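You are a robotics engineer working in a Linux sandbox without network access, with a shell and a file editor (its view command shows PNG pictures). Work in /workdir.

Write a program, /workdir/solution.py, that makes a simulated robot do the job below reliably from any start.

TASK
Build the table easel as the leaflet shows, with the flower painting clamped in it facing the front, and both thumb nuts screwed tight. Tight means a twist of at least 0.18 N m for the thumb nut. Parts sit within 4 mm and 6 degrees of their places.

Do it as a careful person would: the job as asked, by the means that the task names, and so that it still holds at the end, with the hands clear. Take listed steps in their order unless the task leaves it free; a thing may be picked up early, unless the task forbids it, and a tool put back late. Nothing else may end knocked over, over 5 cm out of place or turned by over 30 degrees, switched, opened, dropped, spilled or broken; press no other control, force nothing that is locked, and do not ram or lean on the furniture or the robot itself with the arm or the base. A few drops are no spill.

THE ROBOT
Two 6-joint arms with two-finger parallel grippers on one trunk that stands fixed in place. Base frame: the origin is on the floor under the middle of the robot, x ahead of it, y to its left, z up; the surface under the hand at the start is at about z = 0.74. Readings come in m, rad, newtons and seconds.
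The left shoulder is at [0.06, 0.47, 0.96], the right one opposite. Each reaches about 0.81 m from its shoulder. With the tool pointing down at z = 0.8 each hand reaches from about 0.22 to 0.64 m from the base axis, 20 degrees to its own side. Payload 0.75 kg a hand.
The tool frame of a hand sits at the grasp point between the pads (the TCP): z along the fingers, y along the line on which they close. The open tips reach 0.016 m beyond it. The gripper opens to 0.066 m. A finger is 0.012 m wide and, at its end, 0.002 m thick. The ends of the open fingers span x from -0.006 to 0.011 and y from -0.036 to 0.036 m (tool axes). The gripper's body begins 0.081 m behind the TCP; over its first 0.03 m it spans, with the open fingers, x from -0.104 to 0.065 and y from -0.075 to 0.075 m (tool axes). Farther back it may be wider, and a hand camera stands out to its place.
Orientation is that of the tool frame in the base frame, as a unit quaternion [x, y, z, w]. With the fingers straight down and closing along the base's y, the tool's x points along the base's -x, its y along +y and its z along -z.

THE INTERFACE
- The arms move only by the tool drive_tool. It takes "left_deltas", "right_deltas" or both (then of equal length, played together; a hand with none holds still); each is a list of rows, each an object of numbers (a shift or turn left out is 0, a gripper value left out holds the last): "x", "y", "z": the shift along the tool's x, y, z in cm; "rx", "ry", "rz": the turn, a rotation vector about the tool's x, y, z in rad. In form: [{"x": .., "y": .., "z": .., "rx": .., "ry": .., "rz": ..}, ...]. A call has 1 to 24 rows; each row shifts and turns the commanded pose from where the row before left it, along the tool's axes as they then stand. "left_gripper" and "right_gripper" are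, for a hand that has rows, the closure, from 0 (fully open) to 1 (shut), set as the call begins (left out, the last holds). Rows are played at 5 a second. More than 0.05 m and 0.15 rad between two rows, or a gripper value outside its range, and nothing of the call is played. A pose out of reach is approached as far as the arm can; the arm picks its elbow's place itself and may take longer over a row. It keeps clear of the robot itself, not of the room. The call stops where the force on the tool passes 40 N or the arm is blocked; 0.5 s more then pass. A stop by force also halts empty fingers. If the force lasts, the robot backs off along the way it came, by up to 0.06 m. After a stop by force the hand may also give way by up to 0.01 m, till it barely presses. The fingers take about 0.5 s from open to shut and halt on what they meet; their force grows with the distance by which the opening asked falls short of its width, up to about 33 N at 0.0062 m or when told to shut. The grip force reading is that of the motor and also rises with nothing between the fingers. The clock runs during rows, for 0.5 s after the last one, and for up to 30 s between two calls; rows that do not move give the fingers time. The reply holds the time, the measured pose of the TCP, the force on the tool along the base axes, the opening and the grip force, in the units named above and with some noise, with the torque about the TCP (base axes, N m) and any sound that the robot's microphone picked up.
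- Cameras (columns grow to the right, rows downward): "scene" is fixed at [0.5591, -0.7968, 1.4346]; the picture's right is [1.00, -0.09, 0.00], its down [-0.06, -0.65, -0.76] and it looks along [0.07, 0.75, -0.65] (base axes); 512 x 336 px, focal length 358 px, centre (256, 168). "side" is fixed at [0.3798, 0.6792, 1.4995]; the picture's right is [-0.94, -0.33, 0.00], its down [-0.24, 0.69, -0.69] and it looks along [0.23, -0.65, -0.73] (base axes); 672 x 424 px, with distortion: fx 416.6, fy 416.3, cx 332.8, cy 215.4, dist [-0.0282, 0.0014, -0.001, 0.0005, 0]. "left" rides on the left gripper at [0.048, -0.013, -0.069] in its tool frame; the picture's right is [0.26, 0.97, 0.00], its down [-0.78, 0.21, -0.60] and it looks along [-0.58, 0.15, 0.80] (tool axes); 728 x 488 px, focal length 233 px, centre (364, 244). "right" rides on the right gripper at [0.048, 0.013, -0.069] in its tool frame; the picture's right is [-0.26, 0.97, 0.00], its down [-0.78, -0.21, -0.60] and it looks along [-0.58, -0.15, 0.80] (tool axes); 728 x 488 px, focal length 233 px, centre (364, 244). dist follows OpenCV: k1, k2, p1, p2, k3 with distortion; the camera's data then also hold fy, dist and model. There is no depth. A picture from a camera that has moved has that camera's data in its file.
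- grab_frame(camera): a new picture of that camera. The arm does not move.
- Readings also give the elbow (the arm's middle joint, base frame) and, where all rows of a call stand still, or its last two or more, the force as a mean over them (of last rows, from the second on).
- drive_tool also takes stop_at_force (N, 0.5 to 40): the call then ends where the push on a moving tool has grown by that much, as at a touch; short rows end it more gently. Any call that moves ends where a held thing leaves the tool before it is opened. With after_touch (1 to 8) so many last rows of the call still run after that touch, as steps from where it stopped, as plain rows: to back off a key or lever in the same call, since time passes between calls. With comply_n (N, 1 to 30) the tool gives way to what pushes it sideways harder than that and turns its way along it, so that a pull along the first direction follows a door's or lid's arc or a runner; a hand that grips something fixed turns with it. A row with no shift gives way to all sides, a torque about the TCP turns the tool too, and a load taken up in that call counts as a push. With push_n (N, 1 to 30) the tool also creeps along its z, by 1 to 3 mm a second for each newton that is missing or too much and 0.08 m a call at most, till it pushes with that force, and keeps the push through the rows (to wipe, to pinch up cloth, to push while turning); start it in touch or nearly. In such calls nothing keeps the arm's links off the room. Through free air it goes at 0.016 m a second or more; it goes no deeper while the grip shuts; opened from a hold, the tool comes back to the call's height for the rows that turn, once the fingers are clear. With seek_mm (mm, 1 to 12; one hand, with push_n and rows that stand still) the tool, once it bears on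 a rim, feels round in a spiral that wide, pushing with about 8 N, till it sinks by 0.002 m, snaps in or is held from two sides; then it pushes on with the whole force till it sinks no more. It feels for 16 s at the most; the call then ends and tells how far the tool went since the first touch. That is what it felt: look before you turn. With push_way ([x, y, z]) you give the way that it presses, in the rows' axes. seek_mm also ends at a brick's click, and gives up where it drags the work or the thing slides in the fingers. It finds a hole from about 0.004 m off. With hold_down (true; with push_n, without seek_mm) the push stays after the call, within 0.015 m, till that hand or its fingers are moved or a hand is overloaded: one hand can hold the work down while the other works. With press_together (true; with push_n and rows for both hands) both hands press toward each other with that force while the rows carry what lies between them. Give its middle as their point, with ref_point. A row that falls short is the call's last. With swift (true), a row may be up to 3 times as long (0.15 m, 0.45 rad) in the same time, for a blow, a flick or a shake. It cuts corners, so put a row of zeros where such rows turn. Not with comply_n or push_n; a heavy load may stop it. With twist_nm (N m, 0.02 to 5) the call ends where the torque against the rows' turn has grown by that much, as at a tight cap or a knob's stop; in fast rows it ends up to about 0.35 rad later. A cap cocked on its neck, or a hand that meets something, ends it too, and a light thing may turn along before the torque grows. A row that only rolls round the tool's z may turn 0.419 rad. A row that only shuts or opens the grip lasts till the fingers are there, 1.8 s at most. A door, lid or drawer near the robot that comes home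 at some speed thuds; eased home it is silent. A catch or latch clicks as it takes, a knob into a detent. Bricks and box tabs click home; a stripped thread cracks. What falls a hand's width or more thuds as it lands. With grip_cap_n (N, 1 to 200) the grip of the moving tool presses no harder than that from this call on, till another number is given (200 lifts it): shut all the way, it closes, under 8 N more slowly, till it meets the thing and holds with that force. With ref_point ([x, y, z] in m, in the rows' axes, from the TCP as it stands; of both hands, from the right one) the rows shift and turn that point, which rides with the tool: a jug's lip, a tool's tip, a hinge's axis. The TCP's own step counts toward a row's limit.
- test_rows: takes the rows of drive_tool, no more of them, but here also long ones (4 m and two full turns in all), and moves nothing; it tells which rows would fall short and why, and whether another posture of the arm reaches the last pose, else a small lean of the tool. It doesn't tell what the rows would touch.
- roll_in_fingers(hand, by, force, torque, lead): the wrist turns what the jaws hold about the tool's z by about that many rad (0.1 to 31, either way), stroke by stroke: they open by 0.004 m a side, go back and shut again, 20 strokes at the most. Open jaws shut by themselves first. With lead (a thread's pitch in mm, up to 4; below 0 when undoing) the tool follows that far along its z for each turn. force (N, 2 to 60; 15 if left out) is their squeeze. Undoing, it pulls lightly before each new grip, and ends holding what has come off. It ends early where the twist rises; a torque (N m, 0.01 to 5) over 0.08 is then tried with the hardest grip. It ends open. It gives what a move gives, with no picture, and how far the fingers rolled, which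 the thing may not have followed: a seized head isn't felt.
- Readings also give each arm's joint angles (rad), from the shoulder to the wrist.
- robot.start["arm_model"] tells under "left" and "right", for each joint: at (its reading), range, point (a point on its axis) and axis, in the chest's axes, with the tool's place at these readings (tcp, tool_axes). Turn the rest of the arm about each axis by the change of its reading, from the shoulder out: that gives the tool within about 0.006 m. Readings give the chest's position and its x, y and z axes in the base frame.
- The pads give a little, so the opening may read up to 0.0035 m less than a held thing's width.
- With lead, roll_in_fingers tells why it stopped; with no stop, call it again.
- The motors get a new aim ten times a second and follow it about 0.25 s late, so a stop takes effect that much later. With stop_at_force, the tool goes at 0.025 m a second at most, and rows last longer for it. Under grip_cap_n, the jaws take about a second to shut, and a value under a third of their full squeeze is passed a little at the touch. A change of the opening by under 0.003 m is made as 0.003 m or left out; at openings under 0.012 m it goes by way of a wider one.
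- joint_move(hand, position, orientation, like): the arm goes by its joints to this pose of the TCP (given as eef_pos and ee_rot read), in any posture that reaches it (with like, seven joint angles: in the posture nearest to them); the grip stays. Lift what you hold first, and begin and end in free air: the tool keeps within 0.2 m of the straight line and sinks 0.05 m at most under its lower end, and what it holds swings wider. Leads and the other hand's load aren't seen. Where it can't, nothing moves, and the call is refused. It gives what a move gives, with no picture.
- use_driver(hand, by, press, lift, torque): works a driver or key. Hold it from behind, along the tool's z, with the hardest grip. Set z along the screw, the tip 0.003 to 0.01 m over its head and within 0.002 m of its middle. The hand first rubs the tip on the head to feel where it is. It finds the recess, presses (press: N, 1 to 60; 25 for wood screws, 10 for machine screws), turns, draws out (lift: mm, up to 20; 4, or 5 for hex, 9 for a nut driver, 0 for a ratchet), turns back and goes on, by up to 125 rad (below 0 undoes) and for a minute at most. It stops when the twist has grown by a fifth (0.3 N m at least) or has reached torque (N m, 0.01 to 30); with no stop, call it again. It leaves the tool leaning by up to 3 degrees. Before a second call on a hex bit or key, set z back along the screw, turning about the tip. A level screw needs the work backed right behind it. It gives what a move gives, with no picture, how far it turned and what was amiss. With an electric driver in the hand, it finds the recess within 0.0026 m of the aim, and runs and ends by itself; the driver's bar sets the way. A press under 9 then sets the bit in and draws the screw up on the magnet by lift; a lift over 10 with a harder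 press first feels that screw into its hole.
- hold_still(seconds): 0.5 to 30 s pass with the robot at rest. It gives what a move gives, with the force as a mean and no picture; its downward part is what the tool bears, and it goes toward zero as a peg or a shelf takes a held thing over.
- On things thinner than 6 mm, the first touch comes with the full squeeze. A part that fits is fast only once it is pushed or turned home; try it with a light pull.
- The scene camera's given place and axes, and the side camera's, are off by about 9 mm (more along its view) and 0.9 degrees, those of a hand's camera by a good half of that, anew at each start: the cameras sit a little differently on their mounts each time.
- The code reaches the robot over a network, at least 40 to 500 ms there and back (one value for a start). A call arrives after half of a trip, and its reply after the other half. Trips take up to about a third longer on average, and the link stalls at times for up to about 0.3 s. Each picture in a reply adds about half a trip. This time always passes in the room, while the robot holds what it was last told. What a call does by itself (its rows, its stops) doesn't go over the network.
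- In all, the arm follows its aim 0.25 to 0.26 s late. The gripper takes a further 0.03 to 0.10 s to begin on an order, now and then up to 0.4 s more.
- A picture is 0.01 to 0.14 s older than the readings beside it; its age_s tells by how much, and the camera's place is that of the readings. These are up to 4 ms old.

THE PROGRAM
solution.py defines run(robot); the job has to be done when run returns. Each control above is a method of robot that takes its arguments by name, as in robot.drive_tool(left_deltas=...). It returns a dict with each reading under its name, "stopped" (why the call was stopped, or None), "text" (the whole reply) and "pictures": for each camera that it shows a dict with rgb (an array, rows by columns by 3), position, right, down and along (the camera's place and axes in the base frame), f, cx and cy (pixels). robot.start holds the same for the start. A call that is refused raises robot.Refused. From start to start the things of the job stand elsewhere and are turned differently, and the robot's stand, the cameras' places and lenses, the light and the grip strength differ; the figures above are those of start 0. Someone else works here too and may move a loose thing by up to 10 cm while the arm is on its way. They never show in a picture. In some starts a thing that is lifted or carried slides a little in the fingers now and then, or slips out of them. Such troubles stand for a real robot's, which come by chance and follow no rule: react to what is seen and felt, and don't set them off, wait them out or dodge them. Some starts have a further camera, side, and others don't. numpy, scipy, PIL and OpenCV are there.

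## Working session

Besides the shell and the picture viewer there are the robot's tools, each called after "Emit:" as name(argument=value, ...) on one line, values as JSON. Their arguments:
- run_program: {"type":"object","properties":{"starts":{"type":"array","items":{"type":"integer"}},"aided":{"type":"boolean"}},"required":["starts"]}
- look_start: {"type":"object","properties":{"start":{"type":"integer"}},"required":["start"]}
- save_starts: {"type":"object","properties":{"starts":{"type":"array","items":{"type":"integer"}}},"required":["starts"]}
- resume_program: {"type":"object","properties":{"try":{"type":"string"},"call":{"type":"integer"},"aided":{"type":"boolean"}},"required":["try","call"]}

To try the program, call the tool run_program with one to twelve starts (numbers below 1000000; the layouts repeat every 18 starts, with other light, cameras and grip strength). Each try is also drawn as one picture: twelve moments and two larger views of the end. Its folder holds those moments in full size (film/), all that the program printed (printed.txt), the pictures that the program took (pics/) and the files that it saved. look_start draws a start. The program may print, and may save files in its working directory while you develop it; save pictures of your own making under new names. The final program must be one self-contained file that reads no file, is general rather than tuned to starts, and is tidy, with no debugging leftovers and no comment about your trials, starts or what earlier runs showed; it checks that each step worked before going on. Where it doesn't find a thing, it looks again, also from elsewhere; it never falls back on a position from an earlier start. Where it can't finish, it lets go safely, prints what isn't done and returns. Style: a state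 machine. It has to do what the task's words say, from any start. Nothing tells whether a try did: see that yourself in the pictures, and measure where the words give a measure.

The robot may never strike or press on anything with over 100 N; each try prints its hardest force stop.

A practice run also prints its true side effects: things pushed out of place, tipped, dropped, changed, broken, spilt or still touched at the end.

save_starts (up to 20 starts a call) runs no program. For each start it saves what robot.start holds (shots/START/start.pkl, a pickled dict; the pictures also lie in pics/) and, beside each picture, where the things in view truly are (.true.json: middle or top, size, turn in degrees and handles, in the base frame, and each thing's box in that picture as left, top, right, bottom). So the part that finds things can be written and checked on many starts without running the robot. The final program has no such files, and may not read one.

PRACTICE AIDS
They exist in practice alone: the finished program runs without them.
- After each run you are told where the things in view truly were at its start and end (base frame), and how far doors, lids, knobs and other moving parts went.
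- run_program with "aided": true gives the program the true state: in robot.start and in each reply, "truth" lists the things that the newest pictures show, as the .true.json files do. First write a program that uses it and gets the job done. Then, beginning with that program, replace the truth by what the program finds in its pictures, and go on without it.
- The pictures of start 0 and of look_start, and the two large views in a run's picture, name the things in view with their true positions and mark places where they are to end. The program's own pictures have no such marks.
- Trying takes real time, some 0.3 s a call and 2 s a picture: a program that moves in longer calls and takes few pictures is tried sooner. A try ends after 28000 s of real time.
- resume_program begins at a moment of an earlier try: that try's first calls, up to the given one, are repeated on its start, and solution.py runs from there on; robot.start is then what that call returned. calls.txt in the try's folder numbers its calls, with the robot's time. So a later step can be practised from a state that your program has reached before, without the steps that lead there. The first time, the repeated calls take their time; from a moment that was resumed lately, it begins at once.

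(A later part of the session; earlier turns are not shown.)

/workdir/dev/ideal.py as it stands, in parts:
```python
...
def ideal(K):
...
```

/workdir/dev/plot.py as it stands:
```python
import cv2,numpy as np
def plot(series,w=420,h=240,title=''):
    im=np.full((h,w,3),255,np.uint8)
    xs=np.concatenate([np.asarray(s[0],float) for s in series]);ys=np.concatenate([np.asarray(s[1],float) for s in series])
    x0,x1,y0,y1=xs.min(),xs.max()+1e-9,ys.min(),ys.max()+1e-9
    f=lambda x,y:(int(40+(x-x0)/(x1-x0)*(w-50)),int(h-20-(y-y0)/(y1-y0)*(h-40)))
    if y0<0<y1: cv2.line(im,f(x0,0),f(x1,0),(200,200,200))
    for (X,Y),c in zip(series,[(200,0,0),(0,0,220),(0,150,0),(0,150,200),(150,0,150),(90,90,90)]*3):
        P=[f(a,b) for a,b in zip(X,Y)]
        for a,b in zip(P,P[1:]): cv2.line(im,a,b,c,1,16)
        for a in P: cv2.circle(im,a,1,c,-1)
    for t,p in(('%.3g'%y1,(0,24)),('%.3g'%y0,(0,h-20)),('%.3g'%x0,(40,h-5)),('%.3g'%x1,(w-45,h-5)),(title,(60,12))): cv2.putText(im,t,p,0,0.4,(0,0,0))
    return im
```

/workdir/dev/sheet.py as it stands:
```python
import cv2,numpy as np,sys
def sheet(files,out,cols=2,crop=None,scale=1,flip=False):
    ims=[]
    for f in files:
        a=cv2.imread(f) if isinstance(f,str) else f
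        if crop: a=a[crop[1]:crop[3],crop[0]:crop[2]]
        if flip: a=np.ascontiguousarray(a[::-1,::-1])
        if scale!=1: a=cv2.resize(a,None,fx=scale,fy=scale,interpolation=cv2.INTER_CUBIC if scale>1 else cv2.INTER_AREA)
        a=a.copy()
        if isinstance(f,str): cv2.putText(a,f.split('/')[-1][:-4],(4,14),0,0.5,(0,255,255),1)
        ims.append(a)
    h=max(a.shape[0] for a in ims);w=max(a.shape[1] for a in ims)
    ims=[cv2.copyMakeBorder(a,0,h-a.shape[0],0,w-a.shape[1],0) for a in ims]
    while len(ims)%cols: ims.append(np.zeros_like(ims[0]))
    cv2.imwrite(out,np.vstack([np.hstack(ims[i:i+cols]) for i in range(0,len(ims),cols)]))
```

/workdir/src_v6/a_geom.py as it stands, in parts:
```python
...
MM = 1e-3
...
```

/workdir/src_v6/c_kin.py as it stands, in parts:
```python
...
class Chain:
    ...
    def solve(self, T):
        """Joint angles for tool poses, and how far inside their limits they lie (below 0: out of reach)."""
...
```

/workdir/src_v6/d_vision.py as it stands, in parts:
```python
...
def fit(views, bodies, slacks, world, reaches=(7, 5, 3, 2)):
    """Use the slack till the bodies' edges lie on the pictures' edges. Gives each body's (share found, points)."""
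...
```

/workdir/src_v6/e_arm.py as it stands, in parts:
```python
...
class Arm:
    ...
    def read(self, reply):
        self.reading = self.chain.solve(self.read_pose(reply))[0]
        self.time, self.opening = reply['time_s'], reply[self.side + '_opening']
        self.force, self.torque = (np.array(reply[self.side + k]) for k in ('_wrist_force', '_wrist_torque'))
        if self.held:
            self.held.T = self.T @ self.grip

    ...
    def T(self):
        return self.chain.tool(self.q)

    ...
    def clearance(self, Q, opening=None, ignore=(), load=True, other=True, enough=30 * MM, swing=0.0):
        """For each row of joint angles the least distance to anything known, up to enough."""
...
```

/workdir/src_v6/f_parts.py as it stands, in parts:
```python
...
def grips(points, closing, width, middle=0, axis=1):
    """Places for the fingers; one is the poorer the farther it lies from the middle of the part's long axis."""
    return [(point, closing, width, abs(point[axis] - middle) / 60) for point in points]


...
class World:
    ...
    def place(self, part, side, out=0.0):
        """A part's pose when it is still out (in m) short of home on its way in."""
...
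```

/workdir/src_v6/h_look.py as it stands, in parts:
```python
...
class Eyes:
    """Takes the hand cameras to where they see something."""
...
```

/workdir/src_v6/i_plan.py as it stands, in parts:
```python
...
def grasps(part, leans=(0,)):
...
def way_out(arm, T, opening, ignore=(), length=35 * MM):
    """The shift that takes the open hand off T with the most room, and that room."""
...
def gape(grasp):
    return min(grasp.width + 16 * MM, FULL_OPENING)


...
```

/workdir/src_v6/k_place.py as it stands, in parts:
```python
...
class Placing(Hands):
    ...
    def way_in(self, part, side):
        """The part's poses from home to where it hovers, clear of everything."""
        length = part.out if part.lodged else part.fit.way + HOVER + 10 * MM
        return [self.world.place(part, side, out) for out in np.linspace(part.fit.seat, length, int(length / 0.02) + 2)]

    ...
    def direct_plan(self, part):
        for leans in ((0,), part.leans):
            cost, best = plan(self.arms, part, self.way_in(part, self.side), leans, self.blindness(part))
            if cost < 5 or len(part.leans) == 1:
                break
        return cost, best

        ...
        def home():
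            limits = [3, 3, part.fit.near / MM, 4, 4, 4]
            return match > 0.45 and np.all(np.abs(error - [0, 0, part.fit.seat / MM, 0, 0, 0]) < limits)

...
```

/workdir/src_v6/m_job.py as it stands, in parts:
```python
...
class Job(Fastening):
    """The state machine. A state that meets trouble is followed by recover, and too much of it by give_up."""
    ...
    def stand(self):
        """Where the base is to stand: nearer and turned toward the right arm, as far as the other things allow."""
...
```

```bash
cd /workdir; cat src/i_plan.py; sed -n 1,362p src/e_arm.py
```

```text
# ---------------------------------------------------------------- planning grasps

HEAD = np.array([-23, 0, 67]) * MM  # the face of a stop pin's head, in the upright's frame
HOVER, LIFT, NOTCH = 6 * MM, 30 * MM, 7.5 * DEG


class Grasp:
    """A tool pose T in a part's frame, with the width that it spans and how poor a hold it gives.

    Fingers that come at a lean turn the part as they shut; seated is the tool's pose after that.
    """

    def __init__(self, seated, width, cost=0.0, lean=0.0):
        self.seated, self.width, self.cost, self.lean = seated, width, cost + abs(lean) / 2, lean
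        self.T = seated @ pose(PADS) @ turn(X, lean * DEG) @ pose(-PADS)


def grasps(part, leans=(0,)):
    out = []
    for point, closing, width, cost in part.grips:
        for y in (closing, -closing):
            for angle in np.arange(0, 360, 7.5) * DEG:
                z = rot(y * angle) @ np.roll(closing, 1)
                R = np.column_stack([np.cross(y, z), y, z])
                out += [Grasp(pose(np.array(point) * MM - R @ PADS, R), width * MM, cost, lean) for lean in leans]
    return out


def line(T, shift, step=12 * MM):
    """Poses from T to T moved by shift."""
    count = int(norm(shift) / step) + 2
    return np.array([shifted(T, shift * k) for k in np.linspace(0, 1, count)])


def awkwardness(arm, tools, fine=True):
    """The cost of ways (rows of tool poses): an arm is clumsy near its limits, stretched, or with a straight wrist.

    For fine work a stretched arm is worse still, as it sways.
    """
    Q, margin = arm.chain.solve(tools)
    cost = 3 * ramp(margin, 0.08, 0) ** 2 + 12 * ramp(margin, 0.01, -0.04)
    cost += 2 * ramp(Q[..., 2], 1.1, 0.5) ** 2 + 7 * fine * ramp(Q[..., 2], 0.75, 0.5) + ramp(Q[..., 4], 0.6, 0.2) ** 2
    lowest = (tools[..., 2, :3] @ HOUSING_BALLS[:, :3].T - HOUSING_BALLS[:, 3]).min(-1) + tools[..., 2, 3]
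    fair = (margin.min(-1) > -0.04) & (lowest.min(-1) > TABLE_Z) & (np.abs(np.diff(Q, axis=-2)).max((-1, -2)) < 1.2)
    return np.where(fair, cost.max(-1), np.inf)


def cramp(room):
    return np.inf if room < -2 * MM else 3 * ramp(room, 8 * MM, 1 * MM) ** 2 + 12 * ramp(room, 2.5 * MM, -2 * MM)


def way_out(arm, T, opening, ignore=(), length=35 * MM):
    """The shift that takes the open hand off T with the most room, and that room."""
    best, back = (None, -np.inf), -T[:3, 2]
    for way in (back, unit(back + Z), Z):
        Q, margin = arm.chain.solve(line(T, way * length, 7 * MM))
        if margin.min() > min(margin[0], 0) - 0.03:
            room = arm.clearance(Q, opening, ignore, load=False, other=False, enough=9 * MM).min()
            if room > best[1] + 0.5 * MM:
                best = way * length, room
            if room > 8 * MM or room < -4 * MM and way is back and arm.clearance(Q[0], opening, ignore, False, False) < 0:
                break
    return best


def gape(grasp):
    return min(grasp.width + 16 * MM, FULL_OPENING)


def ways_to(arm, part, path, holds, fine=True):
    """For each grasp and each turn that leaves the part alike: the tool's way along the part's path, and its cost."""
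    tools = np.array(path)[None, None] @ part.alike[None, :, None] @ np.array(holds)[:, None, None]
    return tools, awkwardness(arm, tools, fine)


def roomiest(arm, part, grasp, tools, costs, resting):
    """The cheapest of some ways with room for the hand; each way begins where the hand is open. Cost and number."""
    best, ignore = (np.inf, None), () if resting else [part]
    opening = gape(grasp) if resting else min(grasp.width + 8 * MM, FULL_OPENING)
    for k in np.argsort(costs)[:18]:
        if costs[k] >= best[0]:
            break
        room = way_out(arm, tools[k, 0], opening, ignore)[1]
        if room > -2 * MM:
            Q = arm.chain.solve(tools[k, 1:])[0]
            room = min(room, arm.clearance(Q, grasp.width, [part], False, False, 9 * MM).min())
        best = min(best, (costs[k] + cramp(room), k), key=lambda b: b[0])
    return best


def plan(arms, part, path, leans=(0,), extra=lambda arm, tools: 0):
    """The best arm and grasp to take a part from where it lies along a path (listed from its end), or None."""
    holds, options, best = grasps(part, leans), [], (np.inf, None)
    for arm in arms:
        picks = ways_to(arm, part, line(part.T, Z * LIFT, LIFT), [g.T for g in holds], False)
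        places = ways_to(arm, part, path, [g.seated for g in holds])
        costs = places[1] + extra(arm, places[0])
        for k, grasp in enumerate(holds):
            options.append((grasp.cost + picks[1][k].min() + costs[k].min(), arm, grasp,
                            picks[0][k], picks[1][k], places[0][k], costs[k]))
    for bound, arm, grasp, pick_tools, pick_costs, place_tools, place_costs in sorted(options, key=lambda o: o[0]):
        if bound >= best[0]:
            break
        cost, pick = roomiest(arm, part, grasp, pick_tools, pick_costs, True)
        if cost + grasp.cost + place_costs.min() < best[0]:
            more, place = roomiest(arm, part, grasp, place_tools, place_costs, False)
            if grasp.cost + cost + more < best[0]:
                best = grasp.cost + cost + more, (arm, grasp, pick, place)
    return best


def resting_places(world, part, rest, dice):
    """Poses at which the part would lie level and free, on the boards or on the table between them."""
    inside = around(world.worktop(), 5 * MM)
    eye = world.worktop().mean(0) + 30 * Z
    rays = unit(np.c_[AREA[inside], np.full(inside.sum(), TABLE_Z)] - eye)
    heights = np.zeros(inside.shape, np.float32)
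    others = [p for p in world.known() if p is not part]
    heights[inside] = np.maximum(eye[2] + rays[:, 2] * cast(others, eye, rays)[0], TABLE_Z)
    corners = apply(rest, part.shape.corners)
    foot, half = np.r_[(corners.min(0) + corners.max(0))[:2] / 2, corners[:, 2].min()], np.ptp(corners, axis=0)[:2] / 2
    places = []
    for yaw in heading(world.home[:3, 0]) + np.arange(0, 360, 7.5) * DEG:
        out = footprint(half, yaw, 8 * MM).max(-1)
        core = footprint(np.minimum(half, 0.7 * half.max() + 8 * MM), yaw, 8 * MM).max(-1)
        top = cv2.dilate(heights, (out < 7 * MM).astype(np.uint8))
        bottom = cv2.erode(heights, (core < 4 * MM).astype(np.uint8))
        cells = np.argwhere((top - bottom < 2.5 * MM) & (np.abs(top - TABLE_Z) < 12 * MM))
        for i, j in dice.permutation(cells)[:12]:
            spot = np.r_[AREA[i, j], (top[i, j] + bottom[i, j]) / 2]
            places.append(pose(spot, about(2, yaw)) @ pose(-foot) @ rest)
    return np.array(places).reshape(-1, 4, 4)


def costs_at(places, arm, part, grasp):
    tools = places[:, None] @ part.alike @ grasp.seated
    return awkwardness(arm, np.stack([tools, tools + pose(Z * LIFT) - np.eye(4)], axis=2)).min(1)


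def linking_costs(places, arms, part, path, resting, leans=(0,)):
    """For each resting place, about what it costs to move the part between there and a path with one grasp."""
    holds, least = grasps(part, leans), np.full(len(places), np.inf)
    for arm in arms:
        tools, costs = ways_to(arm, part, path, [g.T for g in holds], not resting)
        order = [k for k in np.argsort(costs.min(1)) if costs[k].min() < np.inf]
        for k in order[::len(order) // 120 + 1]:
            cost = holds[k].cost + roomiest(arm, part, holds[k], tools[k], costs[k], resting)[0]
            if cost < np.inf:
                least = np.minimum(least, cost + costs_at(places, arm, part, holds[k]))
    return least


def sweep(arm, nut, hold):
    """The longest stroke with which a hand can turn a nut clockwise: tool poses in the nut's frame."""
    middle = heading(nut.T[:3, 3] - arm.chain.shoulder) - heading((nut.T @ hold)[:3, 2])
    stroke = np.array([turn(Z, middle - a) @ hold for a in np.arange(-16, 17) * NOTCH])
    tools = nut.T @ stroke
    Q = arm.chain.solve(tools)[0]
    good = awkwardness(arm, np.stack([tools[:-1], tools[1:]], axis=1)) < 2
    good &= np.abs(np.diff(Q, axis=0)).max(1) < 0.4
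    if good.any():
        good[good] = arm.clearance(Q[1:][good], 42 * MM, [nut], False, False, 9 * MM) > 2.5 * MM
    first, last = max(np.flatnonzero(np.diff(np.r_[0, good, 0])).reshape(-1, 2), key=np.ptp, default=(0, 0))
    return stroke[first:last + 1]


def pokes():
    """Poses of a shut hand whose foremost corner bears on a pin's head, in the upright's frame, and their costs."""
    tip, poses, costs = np.array([(x, y, 16) for x in (-1.2, 8.5) for y in (-1.8, 1.8)]) * MM, [], []
    for yaw, pitch, roll in np.mgrid[-27:28:9, 2:19:4, -90:91:15].reshape(3, -1).T * DEG:
        R = about(2, yaw) @ about(1, pitch) @ about(0, roll) @ np.column_stack([-Z, Y, X])
        ends = tip @ R.T
        foremost = ends[ends[:, 0] > ends[:, 0].max() - 0.3 * MM].mean(0)
        for low in (0, 1.2, 2.4):
            poses.append(pose(HEAD - Z * low * MM - foremost, R))
            costs.append(0.5 * low + 3 * abs(yaw))
    return np.array(poses), np.array(costs)


# ---------------------------------------------------------------- the arms

class Trouble(Exception):
    """A step did not work; the text says what was seen."""


def finger_shape(side):
    tip = [(x, y, 15.95) for x in (-1.23, 8.54) for y in (-0.08, 1.8)]
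    wedge = tip + [(-17.8, 4.5, -30), (-17.8, 14, -30), (17.7, 3.6, -30), (17.7, 21.9, -30)]
    root = [(x, y, z) for z, xs, ys in ((-22, (-15, 17), (2.5, 21)), (-36, (-21, 31), (3, 27)),
                                        (-58, (-27, 37), (3, 29)), (-76, (-20, 28), (0, 28))) for x in xs for y in ys]
    return Shape([Solid(np.array(wedge) * [1, side, 1], BLACK), Solid(np.array(root) * [1, side, 1], BLACK, False)])


def balls(*groups):
    """Rows of (x, y, z, radius) in metres from groups of (xs, ys, zs, radius) in mm."""
    return np.array([(x, y, z, r) for xs, ys, zs, r in groups for x in xs for y in ys for z in zs]) * MM


FINGERS = {side: finger_shape(side) for side in (-1, 1)}
HOUSING = Shape([Solid([(a, b, c) for a in x for b in y for c in z], BLACK, False) for x, y, z in (
    ((-20, 27), (-75, 75), (-100, -76)), ((-36, 25), (-30, 30), (-230, -100)), ((-106, -20), (-22, 22), (-130, -88)),
    ((27, 65), (-26, 26), (-88, -70)))])
FINGER_BALLS = balls(((-0.5, 3.7, 8), (1.2,), (14.6,), 1.4), ((-2, 3.5, 8.5), (2.8,), (9,), 2.3),
                     ((-3.5, 3, 8.5), (4.7,), (1,), 3.4), ((-6, 2, 9), (7,), (-8,), 4.8),
                     ((-8, 1, 10), (9.5,), (-19,), 6.4), ((-11, 2, 15), (13,), (-31,), 9),
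                     ((-13, 5, 23), (15,), (-46,), 12), ((-13, 5, 22), (15,), (-64,), 13))
HOUSING_BALLS = balls(((-7, 14), (-62, -37, -12, 12, 37, 62), (-88,), 15), ((-8,), (-15, 15), (-117,), 28),
                      ((-86, -60), (-6, 6), (-109,), 24), ((36, 54), (-15, 15), (-79,), 13),
                      ((-14, 21), (-69, 69), (-94, -82), 7), ((0,), (0,), (-160, -200), 42))
FURNITURE = [Body('the robot', Shape([box((-300, 205), (-650, 650), (0, 840))]), np.eye(4))]
LEVERS = np.array([0.6, 0.6, 0.45, 0.25, 0.28, 0.14])  # about how far the hand moves with a radian of each joint
JERK = np.array([0.07, 0.09, 0.11, 0.13, 0.12, 0.14]) * DEG
SUBSETS = [np.flatnonzero([n >> j & 1 for j in range(6)]) for n in range(1, 64)]
PADS = np.array([3.65, 0, 11]) * MM  # where the finger tips bear, in the tool's frame
FULL_OPENING, NO_CAP = 66 * MM, 200
SWING = 12 * DEG  # by which a held part may turn between the finger tips
WAIST_STIFFNESS = 60  # N m per rad


class Lead:
    """How far the aim must lead the joints so that they move, learnt on the way by a Kalman filter.

    The state is the skew between the commanded and the read frame, the sag under weight, the play, and a local rest.
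    """

    SKEW, SAG, PLAY, LOCAL = slice(0, 6), slice(6, 12), slice(12, 18), slice(18, 24)

    def __init__(self, chain, q):
        self.chain = chain
        play = np.array([0.26, 0.64, 0.38, 0.14, 0.13, 0.28])
        self.x = np.r_[np.zeros(6), 0, 1.3, 1.2, 5, 3, 0, play, np.zeros(6)] * DEG
        self.doubt = np.diag(np.r_[np.zeros(6), 0, 0.3, 0.5, 1.5, 2, 0, 0.04 + 0.1 * play, np.zeros(6)] * DEG) ** 2
        self.restart(q)
        self.learn(q, np.zeros(6), -self.joints(q, 0), np.full(6, True), 0.6 * self.x[self.PLAY])

    def restart(self, q):
        """The aim has been set anew to about where the tool is."""
        self.centre, self.x[self.SKEW] = pose(self.chain.tool(q)[:3, 3]), 0
        self.doubt[self.SKEW] = self.doubt[:, self.SKEW] = 0
        self.doubt[self.SKEW, self.SKEW] = np.diag(np.repeat([7, 1], 3) * UNITS) ** 2

    def levers(self, q):
        elbow, wrist, _ = self.chain.joints(q)
        middles = (wrist + self.chain.tool(q)[:3, 3]) / 2, (elbow + wrist) / 2, (self.chain.shoulder + elbow) / 2
        masses = [1, 1, 1, 1, 1, 1], [0, 0.7, 0.7, 0, 0, 0], [0, 0.8, 0, 0, 0, 0]
        return sum(self.chain.jacobian(q, middle)[2] * mass for middle, mass in zip(middles, masses))

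    def joints(self, q, way):
        return self.levers(q) * self.x[self.SAG] + way * self.x[self.PLAY] + self.x[self.LOCAL]

    def aim(self, q, way):
        return nudged(self.centre, self.x[self.SKEW]) @ inv(self.centre) @ self.chain.tool(q + self.joints(q, way))

    def age(self, travel):
        keep = np.ones(24)
        keep[self.LOCAL] = np.exp(-travel / 0.6)
        noise = np.r_[np.repeat([0.1, 0.01], 3) * UNITS, np.zeros(12),
                      np.sqrt(0.04 ** 2 + 0.15 ** 2 * (1 - keep[self.LOCAL] ** 2)) * DEG]
        self.x, self.doubt = self.x * keep, self.doubt * np.outer(keep, keep) + np.diag(noise ** 2)

    def learn(self, q, way, short, which, noise=JERK):
        """Some joints, on their way, stopped short of q."""
        H = np.c_[np.linalg.inv(self.chain.jacobian(q, self.centre[:3, 3])), np.diag(self.levers(q)), np.diag(way),
                  np.eye(6)][which]
        gain = self.doubt @ H.T @ np.linalg.inv(H @ self.doubt @ H.T + np.diag(1.3 * noise[which]) ** 2)
        self.x, self.doubt = self.x + gain @ short[which], self.doubt - gain @ H @ self.doubt


class Arm:
    """One arm in true joint angles q: the readings plus the offsets that calibration finds."""

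    def __init__(self, side, robot, world):
        start = robot.start
        self.side, self.robot, self.world, self.other = side, robot, world, None
        self.chain = Chain(start['arm_model'][side], np.array(start['chest position']))
        self.offset, self.gain = np.zeros(6), np.ones(3)
        self.given_mount = self.mount = inv(self.read_pose(start)) @ camera_pose(start['pictures'][side])
        self.lens = View(start['pictures'][side], np.eye(4), self.gain)
        self.held = self.grip = self.span = None
        out, sight = (unit([1, -k * np.sign(self.chain.shoulder[1]), 0]) for k in (0.25, 1.6))
        parked = pose(self.chain.shoulder + 0.33 * out + 0.08 * Z, np.column_stack([-sight, np.cross(sight, -Z), -Z]))
        self.rest = self.chain.solve(parked)[0]  # hand down and high, with its camera toward the easel
        self.claim = []  # joint angles that this arm is about to pass through
        self.read(start)
        self.aim, self.asked = self.read_pose(start), self.opening
        self.lead = Lead(self.chain, self.reading)

    def read_pose(self, reply):
        return pose(reply[self.side + '_eef_pos'], Rotation.from_quat(reply[self.side + '_ee_rot']).as_matrix())

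    def read(self, reply):
        self.reading = self.chain.solve(self.read_pose(reply))[0]
        self.time, self.opening = reply['time_s'], reply[self.side + '_opening']
        self.force, self.torque = (np.array(reply[self.side + k]) for k in ('_wrist_force', '_wrist_torque'))
        if self.held:
            self.held.T = self.T @ self.grip

    @property
    def q(self):
        return self.reading + self.offset

    @property
    def T(self):
        return self.chain.tool(self.q)

    def hold(self, body):
        self.span = self.span if body is self.held else self.opening
        self.held, self.grip = body, body and inv(self.T) @ body.T

    def gripper(self, T):
        fingers = [Body('finger', FINGERS[s], T @ pose(s * Y * self.opening / 2)) for s in (-1, 1)]
        return fingers + [Body('housing', HOUSING, T)]

    def view(self):
        view = View(self.robot.grab_frame(camera=self.side)['pictures'][self.side], self.T @ self.mount, self.gain)
        view.riders, view.others = self.gripper(inv(self.mount))[:2], self.other.gripper(self.other.T)
        view.reading, view.arm = self.reading, self
        return view

    # ---- moving

    def send(self, aims, **options):
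        """Play poses as rows. Says whether all were played."""
        rows = []
        for T in aims:
            step = inv(self.aim) @ T
            shift, spin = step[:3, 3], rotvec(step[:3, :3])
            count = int(max(norm(shift) / 0.048, norm(spin) / 0.145)) + 1
            for k in range(count):
                row = np.r_[100 * shift @ rot(spin * k / count), spin] / count
                rows.append(dict(zip(('x', 'y', 'z', 'rx', 'ry', 'rz'), map(float, row))))
            self.aim = T
        options[self.side + '_gripper'] = float(np.clip(1 - self.asked / FULL_OPENING, 0, 1))
        for k in range(0, len(rows), 24):
            reply = self.robot.drive_tool(**{self.side + '_deltas': rows[k:k + 24]}, **options)
            self.read(reply)
            self.other.read(reply)
            self.halt = reply['stopped'] or next((key for key in reply if 'out of reach' in key), None)
            if self.halt:
                self.aim = self.read_pose(reply)
                self.lead.restart(self.reading)
            if self.held and self.opening < 0.6 * self.span:
                raise Trouble(f'the {self.held.name} has left the fingers')
            if self.halt:
                return False
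        return True

    def follow(self, path, free=True, ease=True, wait=0, **options):
        """After some rows' wait, go through joint angles, a row each, and end with the aim eased back into the play."""
        path = np.vstack([self.q, path]) - self.offset
        steps = np.diff(path, axis=0)
        ways = np.where(np.abs(steps) > 1e-5, np.sign(steps), 0)
        self.lead.age(np.abs(steps).sum(0).max())
        aims = [self.lead.aim(q, way) for q, way in zip(path[1:], ways)]
        aims += aims[-1:] * min(len(aims), 2) + [self.lead.aim(path[-1], ways[-1] / 2)] * ease
        if not self.send([self.aim] * wait + aims, **options):
            return False
        short, last = path[-1] - self.reading, steps[-2:].sum(0)
        steady = (ways[-1] != 0) & ((last * ways[-1] > 0.3 * DEG) | (len(steps) == 1))
        stuck = (short * ways[-1] > 0.7 * np.abs(last)) * ways[-1] * 0.1 * DEG
        self.lesson = path[-1], ways[-1], np.clip(short + stuck, -1.5 * DEG, 1.5 * DEG), steady
        if free:
            self.lead.learn(*self.lesson)
        return True

    def straight(self, A, B, step=10 * MM, pivot=None):
        """Joint angles along the straight way from pose A to pose B, or None where some are out of reach."""
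        frame = pose(A[:3, 3] if pivot is None else pivot)
        d = gap(B @ inv(A) @ frame, frame)
        count = int(max(norm(d[:3]) / step, norm(d[3:]) * 0.15 / step)) + 1
        path, margin = self.chain.solve(np.array([nudged(frame, d * k / count) @ inv(frame) @ A
                                                  for k in range(count + 1)]))
        fair = margin[1:].min() > min(margin[0], 0) - 0.06 and np.abs(np.diff(path, axis=0)).max() < 1.0
        return path[1:] if fair else None

    def slide(self, goal, step=10 * MM, free=True, pivot=None, **options):
        path = self.straight(self.T, goal, step, pivot)
        if path is None:
            raise Trouble(f'the {self.side} arm cannot reach along a straight way')
        return self.follow(path, free, **options)

    def settle(self, goal, within=(1.0, 1.0), frame=None, tries=6, free=True):
        """Bring the tool to goal, judged at a frame that rides on it, moving only the joints that help."""
        frame = goal if frame is None else frame
        weigh = np.kron(np.eye(2), frame[:3, :3].T) / (np.repeat(within, 6 // len(within)) * UNITS)[:, None]
        for left in range(tries, -1, -1):
            now = self.T @ inv(goal) @ frame
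            error = weigh @ gap(frame, now)
            if norm(error) < 1 or not left:
                return norm(error) < 1
            J, best = weigh @ self.chain.jacobian(self.q, now[:3, 3]), (np.inf, None)
            for joints in SUBSETS:
                A, step = J[:, joints], np.zeros(6)
                step[joints] = np.linalg.solve(A.T @ A + np.eye(len(joints)) * 30, A.T @ error)
                cost = norm(error - J @ step) ** 2 + 0.5 * np.sum((A * JERK[joints]) ** 2)
                if cost < best[0] and np.abs(step[joints]).min() > 0.03 * DEG:
                    best = cost, step
            if best[1] is None or not self.follow([self.q + best[1]], free):
                return False

    def bearing(self, q, force):
        """Joint angles q with the lead that the waist, much the softest joint, needs to bear its share of a force."""
        torque = self.chain.jacobian(q, self.chain.tool(q)[:3, 3])[:3, 0] @ force
        return q + np.eye(6)[0] * torque / WAIST_STIFFNESS

    def set_jaws(self, opening, rows=3, **options):
        self.asked = opening
        return self.send([self.aim] * rows, **options)

    # ---- keeping clear

    def bulk(self, Q, opening=None, load=True, swing=0.0):
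        """Balls that fill the hand, the forearm and the load, which may swing by some angle: centres, radii."""
        half = (self.opening if opening is None else opening) / 2
        parts = [HOUSING_BALLS] + [(FINGER_BALLS + [0, half, 0, 0]) * [1, s, 1, 1] for s in (-1, 1)]
        if self.held and load:
            points = apply(self.grip, self.held.shape.hull)
            parts.append(np.c_[points, 1 * MM + swing * np.linalg.norm(points - PADS, axis=1)])
        parts, T = np.vstack(parts), self.chain.tool(Q)
        elbow, wrist, _ = self.chain.joints(Q)
        forearm = wrist[:, None] + np.linspace(0.15, 1, 7)[:, None] * (elbow - wrist)[:, None]
        hand = parts[:, :3] @ T[:, :3, :3].transpose(0, 2, 1) + T[:, None, :3, 3]
        return np.concatenate([hand, forearm], axis=1), np.r_[parts[:, 3], np.full(7, 38 * MM)]

    def sweep(self):
        """The load at the places that it is about to pass."""
        return [Body('load', self.held.shape, self.chain.tool(q) @ self.grip) for q in self.claim if self.held]

    def clearance(self, Q, opening=None, ignore=(), load=True, other=True, enough=30 * MM, swing=0.0):
        """For each row of joint angles the least distance to anything known, up to enough."""
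        centres, radii = self.bulk(np.atleast_2d(Q), opening, load, swing)
        radii = np.broadcast_to(radii, centres.shape[:2])
        least = np.minimum(centres[..., 2] - radii - TABLE_Z, enough)
        for body in self.world.known() + FURNITURE + self.other.sweep():
            if body is not self.held and body not in ignore:
                local = apply(inv(body.T), centres)
                near = np.maximum(body.shape.low - local, local - body.shape.high).max(-1) - radii < least
                least[near] = np.minimum(least[near], body.shape.distance(local[near]) - radii[near])
        if other:
            theirs, sizes = self.other.bulk(np.array([self.other.q, *self.other.claim]), load=False)
            theirs, sizes = np.vstack(theirs[:, sizes > 4 * MM]), np.tile(sizes[sizes > 4 * MM], len(theirs))
            near = np.maximum(theirs.min(0) - centres, centres - theirs.max(0)).max(-1) < 0.13
            apart = (cdist(centres[near], theirs) - sizes).min(1) - radii[near]
            least[near] = np.minimum(least[near], apart - 10 * MM)
        return least.min(1)

    def between(self, a, b, step):
        """Joint angles from a to b (b included), so close that nothing on the hand moves over step at a time."""
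        count = int(norm((b - a) * LEVERS) / step) + 1
        return a + np.linspace(0, 1, count + 1)[1:, None] * (b - a)

    def detour(self, q, target, attempt, dice):
        """Joint angles to try from q: at first up and back with the hand's bearing kept, later freer and freer."""
        if attempt > 12 and dice.random() < 0.5:
            high = np.r_[target[0], -0.3, 1.4, target[3:]] + dice.normal(size=6) * [0.3, 0.2, 0.2, 0.6, 0.4, 0.6]
            return np.clip(q + (high - q) * dice.random(6) ** 0.5 * (dice.random(6) < 0.6), self.chain.low, self.chain.high)
        T = self.chain.tool(q)
        inward = unit((self.chain.shoulder - T[:3, 3]) * [1, 1, 0])
        weights = dice.random(3) ** 2 if attempt > 3 else np.array([1, 0.3 * (attempt // 2), 0.3])
        shift = (0.04 + 0.14 * dice.random()) * unit(weights @ [Z, -T[:3, 2], inward])
        new, margin = self.chain.solve(nudged(T, np.r_[shift, dice.normal(size=3) * min(0.004 * attempt, 0.4)]))
        return new if margin > 0 else q

    def roominess(self, goal, room):
        """A test whether rows of joint angles keep room from everything, but near where the arm is and near its goal.

        A long load gets more room, as it may droop in the fingers.
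        """
        ends = np.array([self.q, goal])
        swings = {0.0, SWING * ramp(room, 7 * MM, 18 * MM) * bool(self.held)}
        tight = {swing: self.clearance(ends, enough=room + 1 * MM, swing=swing) - 1 * MM for swing in swings}

        def fair(Q):
            away = cdist(self.chain.tool(Q)[:, :3, 3], self.chain.tool(ends)[:, :3, 3])
            needed = {swing: np.minimum((tight[swing] + (0.15 + swing) * away).min(1), room) for swing in swings}
            return np.all([self.clearance(Q, enough=room, swing=s) + 1e-6 >= needed[s] for s in swings], axis=0)
        return fair

    def route(self, goal, room=18 * MM, attempts=160):
        """Corners of a free way in joint angles, or None."""
        start, dice, fair = self.q, np.random.default_rng(attempts), self.roominess(goal, room)

        def free(a, b):
            return fair(self.between(a, b, 12 * MM)).all()

        if free(start, goal):
            return [goal]
        trees = [[[start]], [[goal]]]
        for attempt in range(attempts):
            mine, theirs = trees[attempt % 2], trees[1 - attempt % 2]
            way = mine[0 if attempt < 12 else int(len(mine) * dice.random() ** 0.7)]
            Q = self.between(way[-1], self.detour(way[-1], theirs[0][0], attempt, dice), 12 * MM)
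            Q = Q[np.cumprod(fair(Q)) > 0]
            if len(Q) > 2:
                mine.append(way + [Q[-1]])
                for rest in sorted(theirs, key=lambda w: norm(w[-1] - Q[-1]))[:3]:
                    if free(Q[-1], rest[-1]):
                        corners = (mine[-1] + rest[::-1])[::1 if attempt % 2 == 0 else -1]
                        for k in range(len(corners) - 2, 0, -1):
                            if free(corners[k - 1], corners[k + 1]):
                                del corners[k]
                        return corners[1:]
        return None

    def exposure(self, corners, ceiling):
        """How much of a way the load spends above a ceiling or near the table's edge, and a little for its length."""
        Q = np.vstack([corners[0]] + [self.between(a, b, 20 * MM) for a, b in zip(corners, corners[1:])])
        x, _, z = (self.chain.tool(Q) @ np.r_[apply(inv(self.T), self.held.middle()), 1])[:, :3].T
        risk = 0.3 + np.maximum(z - ceiling, 0) / 0.15 + np.maximum(self.world.edge + 0.06 - x, 0) / 0.03
        return np.linalg.norm(np.diff(Q, axis=0) * LEVERS, axis=1) @ (risk[1:] + risk[:-1]) / 2

    def over_the_table(self, corners):
        """Bend a way, as far as ample room is left, so that the load is carried low and not past the table's edge."""
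        dice, fair = np.random.default_rng(0), self.roominess(corners[-1], 28 * MM)
        ceiling = self.chain.tool(np.array([self.q, corners[-1]]))[:, 2, 3].max() + 0.03
        way = [self.q] + [q for a, b in zip([self.q] + corners, corners) for q in self.between(a, b, 0.3)]
        before = self.exposure(way, ceiling)
        for attempt in range(200 * (len(way) - 2)):
            k = 1 + attempt % (len(way) - 2)
            a, q, b = way[k - 1:k + 2]
            q = q + dice.random() ** 2 * ((a + b) / 2 - q) + dice.normal(size=6) * 0.04 * dice.random() / LEVERS
            q = np.clip(q, self.chain.low + 0.05, self.chain.high - 0.05)
            if self.exposure([a, q, b], ceiling) < 0.97 * self.exposure(way[k - 1:k + 2], ceiling):
                if all(fair(self.between(*ends, 12 * MM)).all() for ends in ((a, q), (q, b))):
                    way[k] = q
        return way[1:] if self.exposure(way, ceiling) < 0.8 * before else corners

    def travel(self, goal, corners=None):
        """Go to joint angles by a free way, easing in and out at its corners."""
        corners = corners or self.route(goal) or self.route(goal, 12 * MM, 500) or self.route(goal, 7 * MM, 1000)
        if corners is None:
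            raise Trouble(f'the {self.side} arm finds no free way')
        corners, path = self.over_the_table(corners) if self.held else corners, []
        for a, b in zip([self.q] + corners, corners):
            count = len(self.between(a, b, (22 if self.held else 32) * MM)) + 2
            speed = np.minimum(np.minimum(np.arange(count) + 1, count - np.arange(count)), 3)
            path.extend(a + (np.cumsum(speed) / speed.sum())[:, None] * (b - a))
        if not self.follow(path):
            raise Trouble(f'the {self.side} arm was stopped on its way: {self.halt}')
```

```bash
cd /workdir; cat dev/s17.py; cat dev/u4.py; grep -n "holds = grips(\[(-7.5" src_*/f_parts.py src_old*/*.py
```

```text
"""Whole-job planning on ideal worlds with the base at a chosen x."""
exec(open('/workdir/dev/off.py').read()); exec(open('/workdir/dev/ideal.py').read().replace('Eyes(','Job('))
log=lambda *a:0
extra=float(sys.argv[1])
for K in map(int,sys.argv[2:]):
    J=ideal(K); W=J.world; W.home=W.base.T; t=time.process_time()
    g=J.stand(); g=shifted(g,-X*extra*MM); c=pose((BASE.low+BASE.high)/2); row=[K,(g@c)[:2,3].round(3)*1000,mm(inv(W.home@c)@g@c)[5].round(),'room%.0f'%(W.room(W.base,g)/MM)]; W.base.T=g
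    for parts,J.side in J.steps:
        cost,best,part=min(((*J.direct_plan(p),p) for p in parts if not p.built),key=lambda p:p[0])
        s='%s:%s%.1f'%(part.name[-3:],best[0].side[0] if best else '-',cost)+('L' if best and best[1].lean else '')
        if cost>6: s+='/%.1f(%.1f)'%(J.stopover_plan(part)[0],J.stopovers(part)[1].min())
        row.append(s); part.built,part.side=True,J.side; part.out=part.fit.seat; part.T=W.place(part,J.side,part.out)
    for nut in W.nuts:
        st,arm=J.best_stroke(nut); row.append('%s%d'%(arm.side[0],len(st)))
    for pin in W.pins:
        c,arm,poke=J.best_poke(pin); row.append('p%.1f%s'%(c,arm and arm.side[0]))
    print(*row,'%ds'%(time.process_time()-t),flush=True)
exec(open('/workdir/dev/off.py').read())
def get(run,n):
    f=sorted(glob.glob(rundir(run)+f'/cp_{n:04d}_*.pkl'))[-1]; Spy(Fake(run,n,None),n); J=restore(f); refresh(J); return J
if __name__=='__main__':
  for run,n in (('044_start5',547),('044_start5',977),('044_start11',568)):
    J=get(run,n); pin,world,arm=J.part,J.world,J.arm
    frame = world.upright_at(pin.side)
    toward = frame[:3, :3] @ [-0.8, 1 if arm is J.left else -1, 0.1]
    points = apply(frame, np.array([(-x, 0, 64) for x in (9, 15, 21, 27)]) * MM)
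    for dist,spread in ((0.13,0.25),(0.13,0.5),(0.18,0.4),(0.1,0.4)):
        t=time.process_time(); V=list(islice(J.vantages(arm,points,dist,toward,spread,but=[pin],floor=TABLE_Z+0.05),3))
        print(run,n,pin.side,arm.side,dist,spread,len(V),[arm.route(q) is not None for q in V],[(unit(apply(inv(frame),(arm.chain.tool(q)@arm.mount)[:3,3])-[0,0,.067])*10).round() for q in V],round(time.process_time()-t,1))
  for run,n in (('044_start11',1015),('044_start11',1057)):
    J=get(run,n)
    for a in J.arms: print(n,a.side,(a.q/DEG).round(),mm(a.T),a.clearance(a.q)/MM,a.clearance(a.rest)/MM,a.opening,a.route(a.rest) is not None)
src_old1/f_parts.py:78:        holds = grips([(-7.5, y, 14) for y in (-92, -84, 0, 84, 92)], X, 51, lambda p: abs(p[1]) / 50)
src_old1/f_parts.py:83:        holds = grips([(-7.5, y, 11) for y in range(-75, 76, 15)], X, 51, lambda p: abs(p[1]) / 50)
src_old2/f_parts.py:84:        holds = grips([(-7.5, y, 14) for y in (-92, -84, 0, 84, 92)], X, 51)
src_old2/f_parts.py:88:        holds = grips([(-7.5, y, 11) for y in range(-75, 76, 15)], X, 51)
src_v1/f_parts.py:93:        holds = grips([(-7.5, y, 14) for y in (-92, -84, 0, 84, 92)], X, 51)
src_v1/f_parts.py:97:        holds = grips([(-7.5, y, 11) for y in range(-75, 76, 15)], X, 51)
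src_v2/f_parts.py:95:        holds = grips([(-7.5, y, 14) for y in (-92, -84, 0, 84, 92)], X, 51)
src_v2/f_parts.py:99:        holds = grips([(-7.5, y, 11) for y in range(-75, 76, 15)], X, 51)
src_v3/f_parts.py:98:        holds = grips([(-7.5, y, 14) for y in (-92, -84, 0, 84, 92)], X, 51)
src_v3/f_parts.py:102:        holds = grips([(-7.5, y, 11) for y in range(-75, 76, 15)], X, 51)
src_v4/f_parts.py:98:        holds = grips([(-7.5, y, 14) for y in (-92, -84, 0, 84, 92)], X, 51)
src_v4/f_parts.py:102:        holds = grips([(-7.5, y, 11) for y in range(-75, 76, 15)], X, 51)
src_v5/f_parts.py:99:        holds = grips([(-7.5, y, 14) for y in (-92, -84, 0, 84, 92)], X, 51)
src_v5/f_parts.py:103:        holds = grips([(-7.5, y, 11) for y in range(-75, 76, 15)], X, 51)
src_v6/f_parts.py:100:        holds = grips([(-7.5, y, 14) for y in (-92, -84, 0, 84, 92)], X, 51)
src_v6/f_parts.py:104:        holds = grips([(-7.5, y, 11) for y in range(-75, 76, 15)], X, 51)
src_old1/f_parts.py:78:        holds = grips([(-7.5, y, 14) for y in (-92, -84, 0, 84, 92)], X, 51, lambda p: abs(p[1]) / 50)
src_old1/f_parts.py:83:        holds = grips([(-7.5, y, 11) for y in range(-75, 76, 15)], X, 51, lambda p: abs(p[1]) / 50)
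src_old2/f_parts.py:84:        holds = grips([(-7.5, y, 14) for y in (-92, -84, 0, 84, 92)], X, 51)
src_old2/f_parts.py:88:        holds = grips([(-7.5, y, 11) for y in range(-75, 76, 15)], X, 51)
```

```bash
cd /workdir; cat dev/ideal.py; cat > dev/s23.py <<'E'
"""Ledge grasps nearer to the middle, on ideal worlds."""
exec(open('/workdir/dev/off.py').read()); exec(open('/workdir/dev/ideal.py').read().replace('Eyes(','Job('))
log=lambda *a:0
for K in map(int,sys.argv[1:]):
    J=ideal(K); W=J.world; W.home=W.base.T; W.edge=W.home[0,3]-.19
    W.base.T=J.stand(); row=[K]
    for parts,J.side in J.steps[:4]:
        part=[p for p in parts if not p.built][0]; part.built,part.side=True,J.side; part.out=part.fit.seat; part.T=W.place(part,J.side,part.out)
    J.side=0
    for ys in (24,36,48,60,72,84):
        W.ledge.grips=grips([(-7.5,y,14) for y in (-ys,ys)],X,51)
        cost,best=J.direct_plan(W.ledge)
        row.append('%d:%s'%(ys,'%.1f%s%d%s'%(cost-ys/60,best[0].side[0],np.degrees(np.arcsin(-best[1].seated[2,2])),'^' if best[1].seated[2,0]>0 else 'v') if best else '-'))
    print(*row,flush=True)
E
(python dev/s23.py 0 1 2 3 4 5 6 7 8 > v/o1.txt &  python dev/s23.py 9 10 11 12 13 14 15 16 17 > v/o2.txt; wait); cat v/o1.txt v/o2.txt
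```

```text
"""A world made from the truth of a layout (for offline planning studies)."""
NAMES={'upright':'easel upright','stop pin':'stop pin','ledge':'easel ledge','painting':'flower painting','clamp':'canvas clamp','head rail':'head rail','thumb nut':'thumb nut','base':'easel base','upright board':'upright board','rail board':'rail board'}
class Still:
    def __init__(s,K): s.start=pickle.load(open(f'/workdir/shots/{K}/start.pkl','rb'))
def ideal(K):
    E=Eyes(Still(K)); W=E.world; T=truth_of(K); used=[]
    for p in W.parts:
        c=[t for t in T if t['name']==NAMES[p.name] and t not in used]
        if not c:
            t=[t for t in T if t['name']=='flower painting'][0]; R=about(2,(t['yaw']+90)*DEG)
            W.lay(p,(t['centre']-R@[0.105,0,0])[:2],R); continue
        t=c[0]; used.append(t); R=about(2,(t['yaw']+90)*DEG)
        if p in W.uprights: R=about(2,(t['yaw']+90)*DEG)@about(1,np.pi/2)
        if p in W.pins and t['tilt']>45: R=about(2,t['yaw']*DEG)@about(1,np.pi/2)
        p.T=pose(R=R); p.T=shifted(p.T,t['centre']-p.middle())
    for a in E.arms:
        out=unit([1,-0.25*np.sign(a.chain.shoulder[1]),0]); a.reading=a.chain.solve(pose(a.chain.shoulder+0.33*out+0.08*Z,np.column_stack([-out,np.cross(out,-Z),-Z])))[0]
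    return E
0 24:- 36:12.2l30v 48:3.2l30v 60:0.1l30v 72:0.1l30v 84:0.1l30v
1 24:- 36:12.2l30v 48:3.2l30v 60:0.1l30v 72:0.1l30v 84:0.1l30v
2 24:- 36:14.0l30v 48:3.1l30v 60:0.2l30v 72:0.2l30v 84:0.2l30v
3 24:- 36:12.9l30v 48:3.1l30v 60:0.1l30v 72:0.1l30v 84:0.1l30v
4 24:- 36:12.8l30v 48:3.2l30v 60:0.2l30v 72:0.2l30v 84:0.2l30v
5 24:- 36:12.1l30v 48:3.2l30v 60:0.2l30v 72:0.2l30v 84:0.2l30v
6 24:- 36:14.6l30v 48:5.6l30v 60:0.6l37v 72:0.2l30v 84:0.2l30v
7 24:- 36:20.0l30v 48:8.6l30v 60:0.4l30v 72:0.3l30v 84:0.2l30v
8 24:- 36:10.0l30v 48:1.0l30v 60:1.0l30v 72:1.0l30v 84:1.0l30v
9 24:- 36:14.6l30v 48:5.6l30v 60:0.6l37v 72:0.2l45^ 84:0.2l30v
10 24:- 36:26.0l30v 48:17.0l30v 60:9.0l37v 72:7.5l45^ 84:1.8l30v
11 24:- 36:12.4l30v 48:3.2l30v 60:0.3l30v 72:0.2l45^ 84:0.2l45^
12 24:- 36:13.1l30v 48:3.6l30v 60:0.2l30v 72:0.1l37v 84:0.1l30v
13 24:- 36:13.0l30v 48:2.8l30v 60:0.2l30v 72:0.2l30v 84:0.2l45^
14 24:- 36:- 48:- 60:8.4l45^ 72:11.9l52^ 84:13.8l60^
15 24:- 36:- 48:- 60:- 72:- 84:-
16 24:- 36:9.3l30v 48:0.1l30v 60:0.1l30v 72:0.1l45^ 84:0.1l30v
17 24:- 36:12.2l30v 48:3.2l30v 60:0.2l30v 72:0.2l30v 84:0.2l30v
```

```bash
cd /workdir; cat > dev/s24.py <<'E'
exec(open('/workdir/dev/off.py').read()); exec(open('/workdir/dev/ideal.py').read().replace('Eyes(','Job('))
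log=lambda *a:0
for K in map(int,sys.argv[1:]):
    J=ideal(K); W=J.world; W.home=W.base.T; W.edge=W.home[0,3]-.19
    W.base.T=J.stand(); row=[K]
    for parts,J.side in J.steps[:4]:
        part=[p for p in parts if not p.built][0]; part.built,part.side=True,J.side; part.out=part.fit.seat; part.T=W.place(part,J.side,part.out)
    J.side=0; L=W.ledge; arm=J.left
    for z in (14,17):
      for ys in (36,42,48,54,60,66):
        L.grips=grips([(-7.5,ys,z)],X,51); row=[]
        for g in grasps(L):
            tilt=np.degrees(np.arcsin(-g.T[2,2]))
            if g.T[1,2]<0 and 20<tilt<40 and g.T[2,0]<0:
                r1=way_out(arm,L.T@g.T,gape(g))[1]
                path=np.array(J.way_in(L,0))@g.T
                r2=way_out(arm,path[0],g.width+8*MM,[L])[1]
                r3=arm.clearance(arm.chain.solve(path)[0],g.width,[L],False,False,30*MM).min()
                row.append('%d: pick %.0f out %.0f way %.0f'%(round(tilt),r1/MM,r2/MM,r3/MM))
        print(K,z,ys,' | '.join(row))
E
python dev/s24.py 4
```

```text
4 14 36 22: pick -3 out 9 way 12 | 30: pick -0 out 0 way 0 | 38: pick 3 out -16 way -16
4 14 42 22: pick -3 out 9 way 11 | 30: pick 1 out 6 way 6 | 38: pick 4 out -11 way -11
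4 14 48 22: pick -3 out 9 way 11 | 30: pick 1 out 9 way 11 | 38: pick 4 out -6 way -6
4 14 54 22: pick -3 out 9 way 11 | 30: pick 4 out 9 way 11 | 38: pick 4 out -0 way -0
4 14 60 22: pick -3 out 9 way 11 | 30: pick 6 out 9 way 11 | 38: pick 6 out 6 way 6
4 14 66 22: pick -3 out 9 way 11 | 30: pick 6 out 9 way 11 | 38: pick 6 out 9 way 11
4 17 36 22: pick -0 out 9 way 12 | 30: pick -0 out 0 way 0 | 38: pick 6 out -15 way -15
4 17 42 22: pick -0 out 9 way 11 | 30: pick 1 out 6 way 6 | 38: pick 6 out -10 way -10
4 17 48 22: pick -0 out 9 way 11 | 30: pick 1 out 9 way 11 | 38: pick 7 out -4 way -4
4 17 54 22: pick -0 out 9 way 11 | 30: pick 4 out 9 way 11 | 38: pick 7 out 1 way 1
4 17 60 22: pick -0 out 9 way 11 | 30: pick 7 out 9 way 11 | 38: pick 7 out 6 way 6
4 17 66 22: pick -0 out 9 way 11 | 30: pick 7 out 9 way 11 | 38: pick 7 out 9 way 11
```

```bash
cd /workdir; for r in 047 048 050 056 058; do for d in runs/${r}_start*; do awk -v d=${d#runs/} '/==/{st=$3} /TROUBLE/{n++; if(n<=3){$1="";$2=""; print d, st, $0}}' $d/log.txt; done; done | cut -c1-140
```

```text
047_start12 check5   the painting is not in its place
047_start12 check5   the painting is not in its place
047_start17 enter3   the stop pin does not enter
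047_start17 enter3   the stop pin does not enter
047_start8 see_pin9   the stop pin does not show in its hole
048_start38 see_pin9   the easel is not where it was
048_start41 carry7   the head rail has left the fingers
048_start41 see_pin9   the easel is not where it was
048_start41 see_pin9   the easel is not where it was
048_start52 take7   the head rail is no longer where it was
050_start102 enter8   the right arm cannot reach along a straight way
050_start102 carry8   the thumb nut cannot be brought home as it lies in the fingers
050_start103 enter3   the right arm cannot reach along a straight way
050_start103 carry3   the stop pin cannot be brought home as it lies in the fingers
050_start104 enter4   the ledge has left the fingers
050_start104 check4   the ledge is not in its place
050_start105 carry4   the ledge has left the fingers
050_start106 see_pin9   the stop pin does not show in its hole
050_start106 see_pin9   the stop pin does not show in its hole
050_start106 grip_nut10   a stroke on the thumb nut failed: the fingers missed it
050_start107 check4   the ledge is not in its place
050_start111 check5   the painting is not in its place
056_start113 take9   the thumb nut is no longer where it was
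056_start114 align1   the upright has slid to the very tips of the fingers
056_start114 carry3   the stop pin has left the fingers
056_start114 take4   the ledge is no longer where it was
056_start122 carry0   the upright has left the fingers
056_start122 insert0   the upright sticks 33 mm short of its place
056_start122 choose1   no arm can bring the upright to its place
056_start125 take6   the clamp has left the fingers
056_start125 align7   the head rail has slid to the very tips of the fingers
056_start125 carry9   the thumb nut has left the fingers
056_start200 take7   the head rail has left the fingers
056_start201 carry2   the stop pin has left the fingers
056_start201 carry4   the ledge has left the fingers
056_start219 align0   the upright has slid to the very tips of the fingers
058_start310 insert4   the ledge sticks 110 mm short of its place
058_start310 recover4   the base is not to be seen
058_start310 set_down4   the ledge has left the fingers
058_start311 take1   the upright has slid to the very tips of the fingers
058_start311 align1   the upright has slid to the very tips of the fingers
058_start311 insert1   the upright sticks 5 mm short of its place
058_start314 carry7   the head rail has left the fingers
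058_start314 align7   the head rail has slid to the very tips of the fingers
058_start315 take4   the ledge is no longer where it was
058_start317 take6   the clamp is no longer where it was
058_start317 take7   the head rail is no longer where it was
058_start319 insert3   the easel is not where it was
058_start319 recover3   the easel is not where it was
058_start319 check3   the stop pin is not in its place
```

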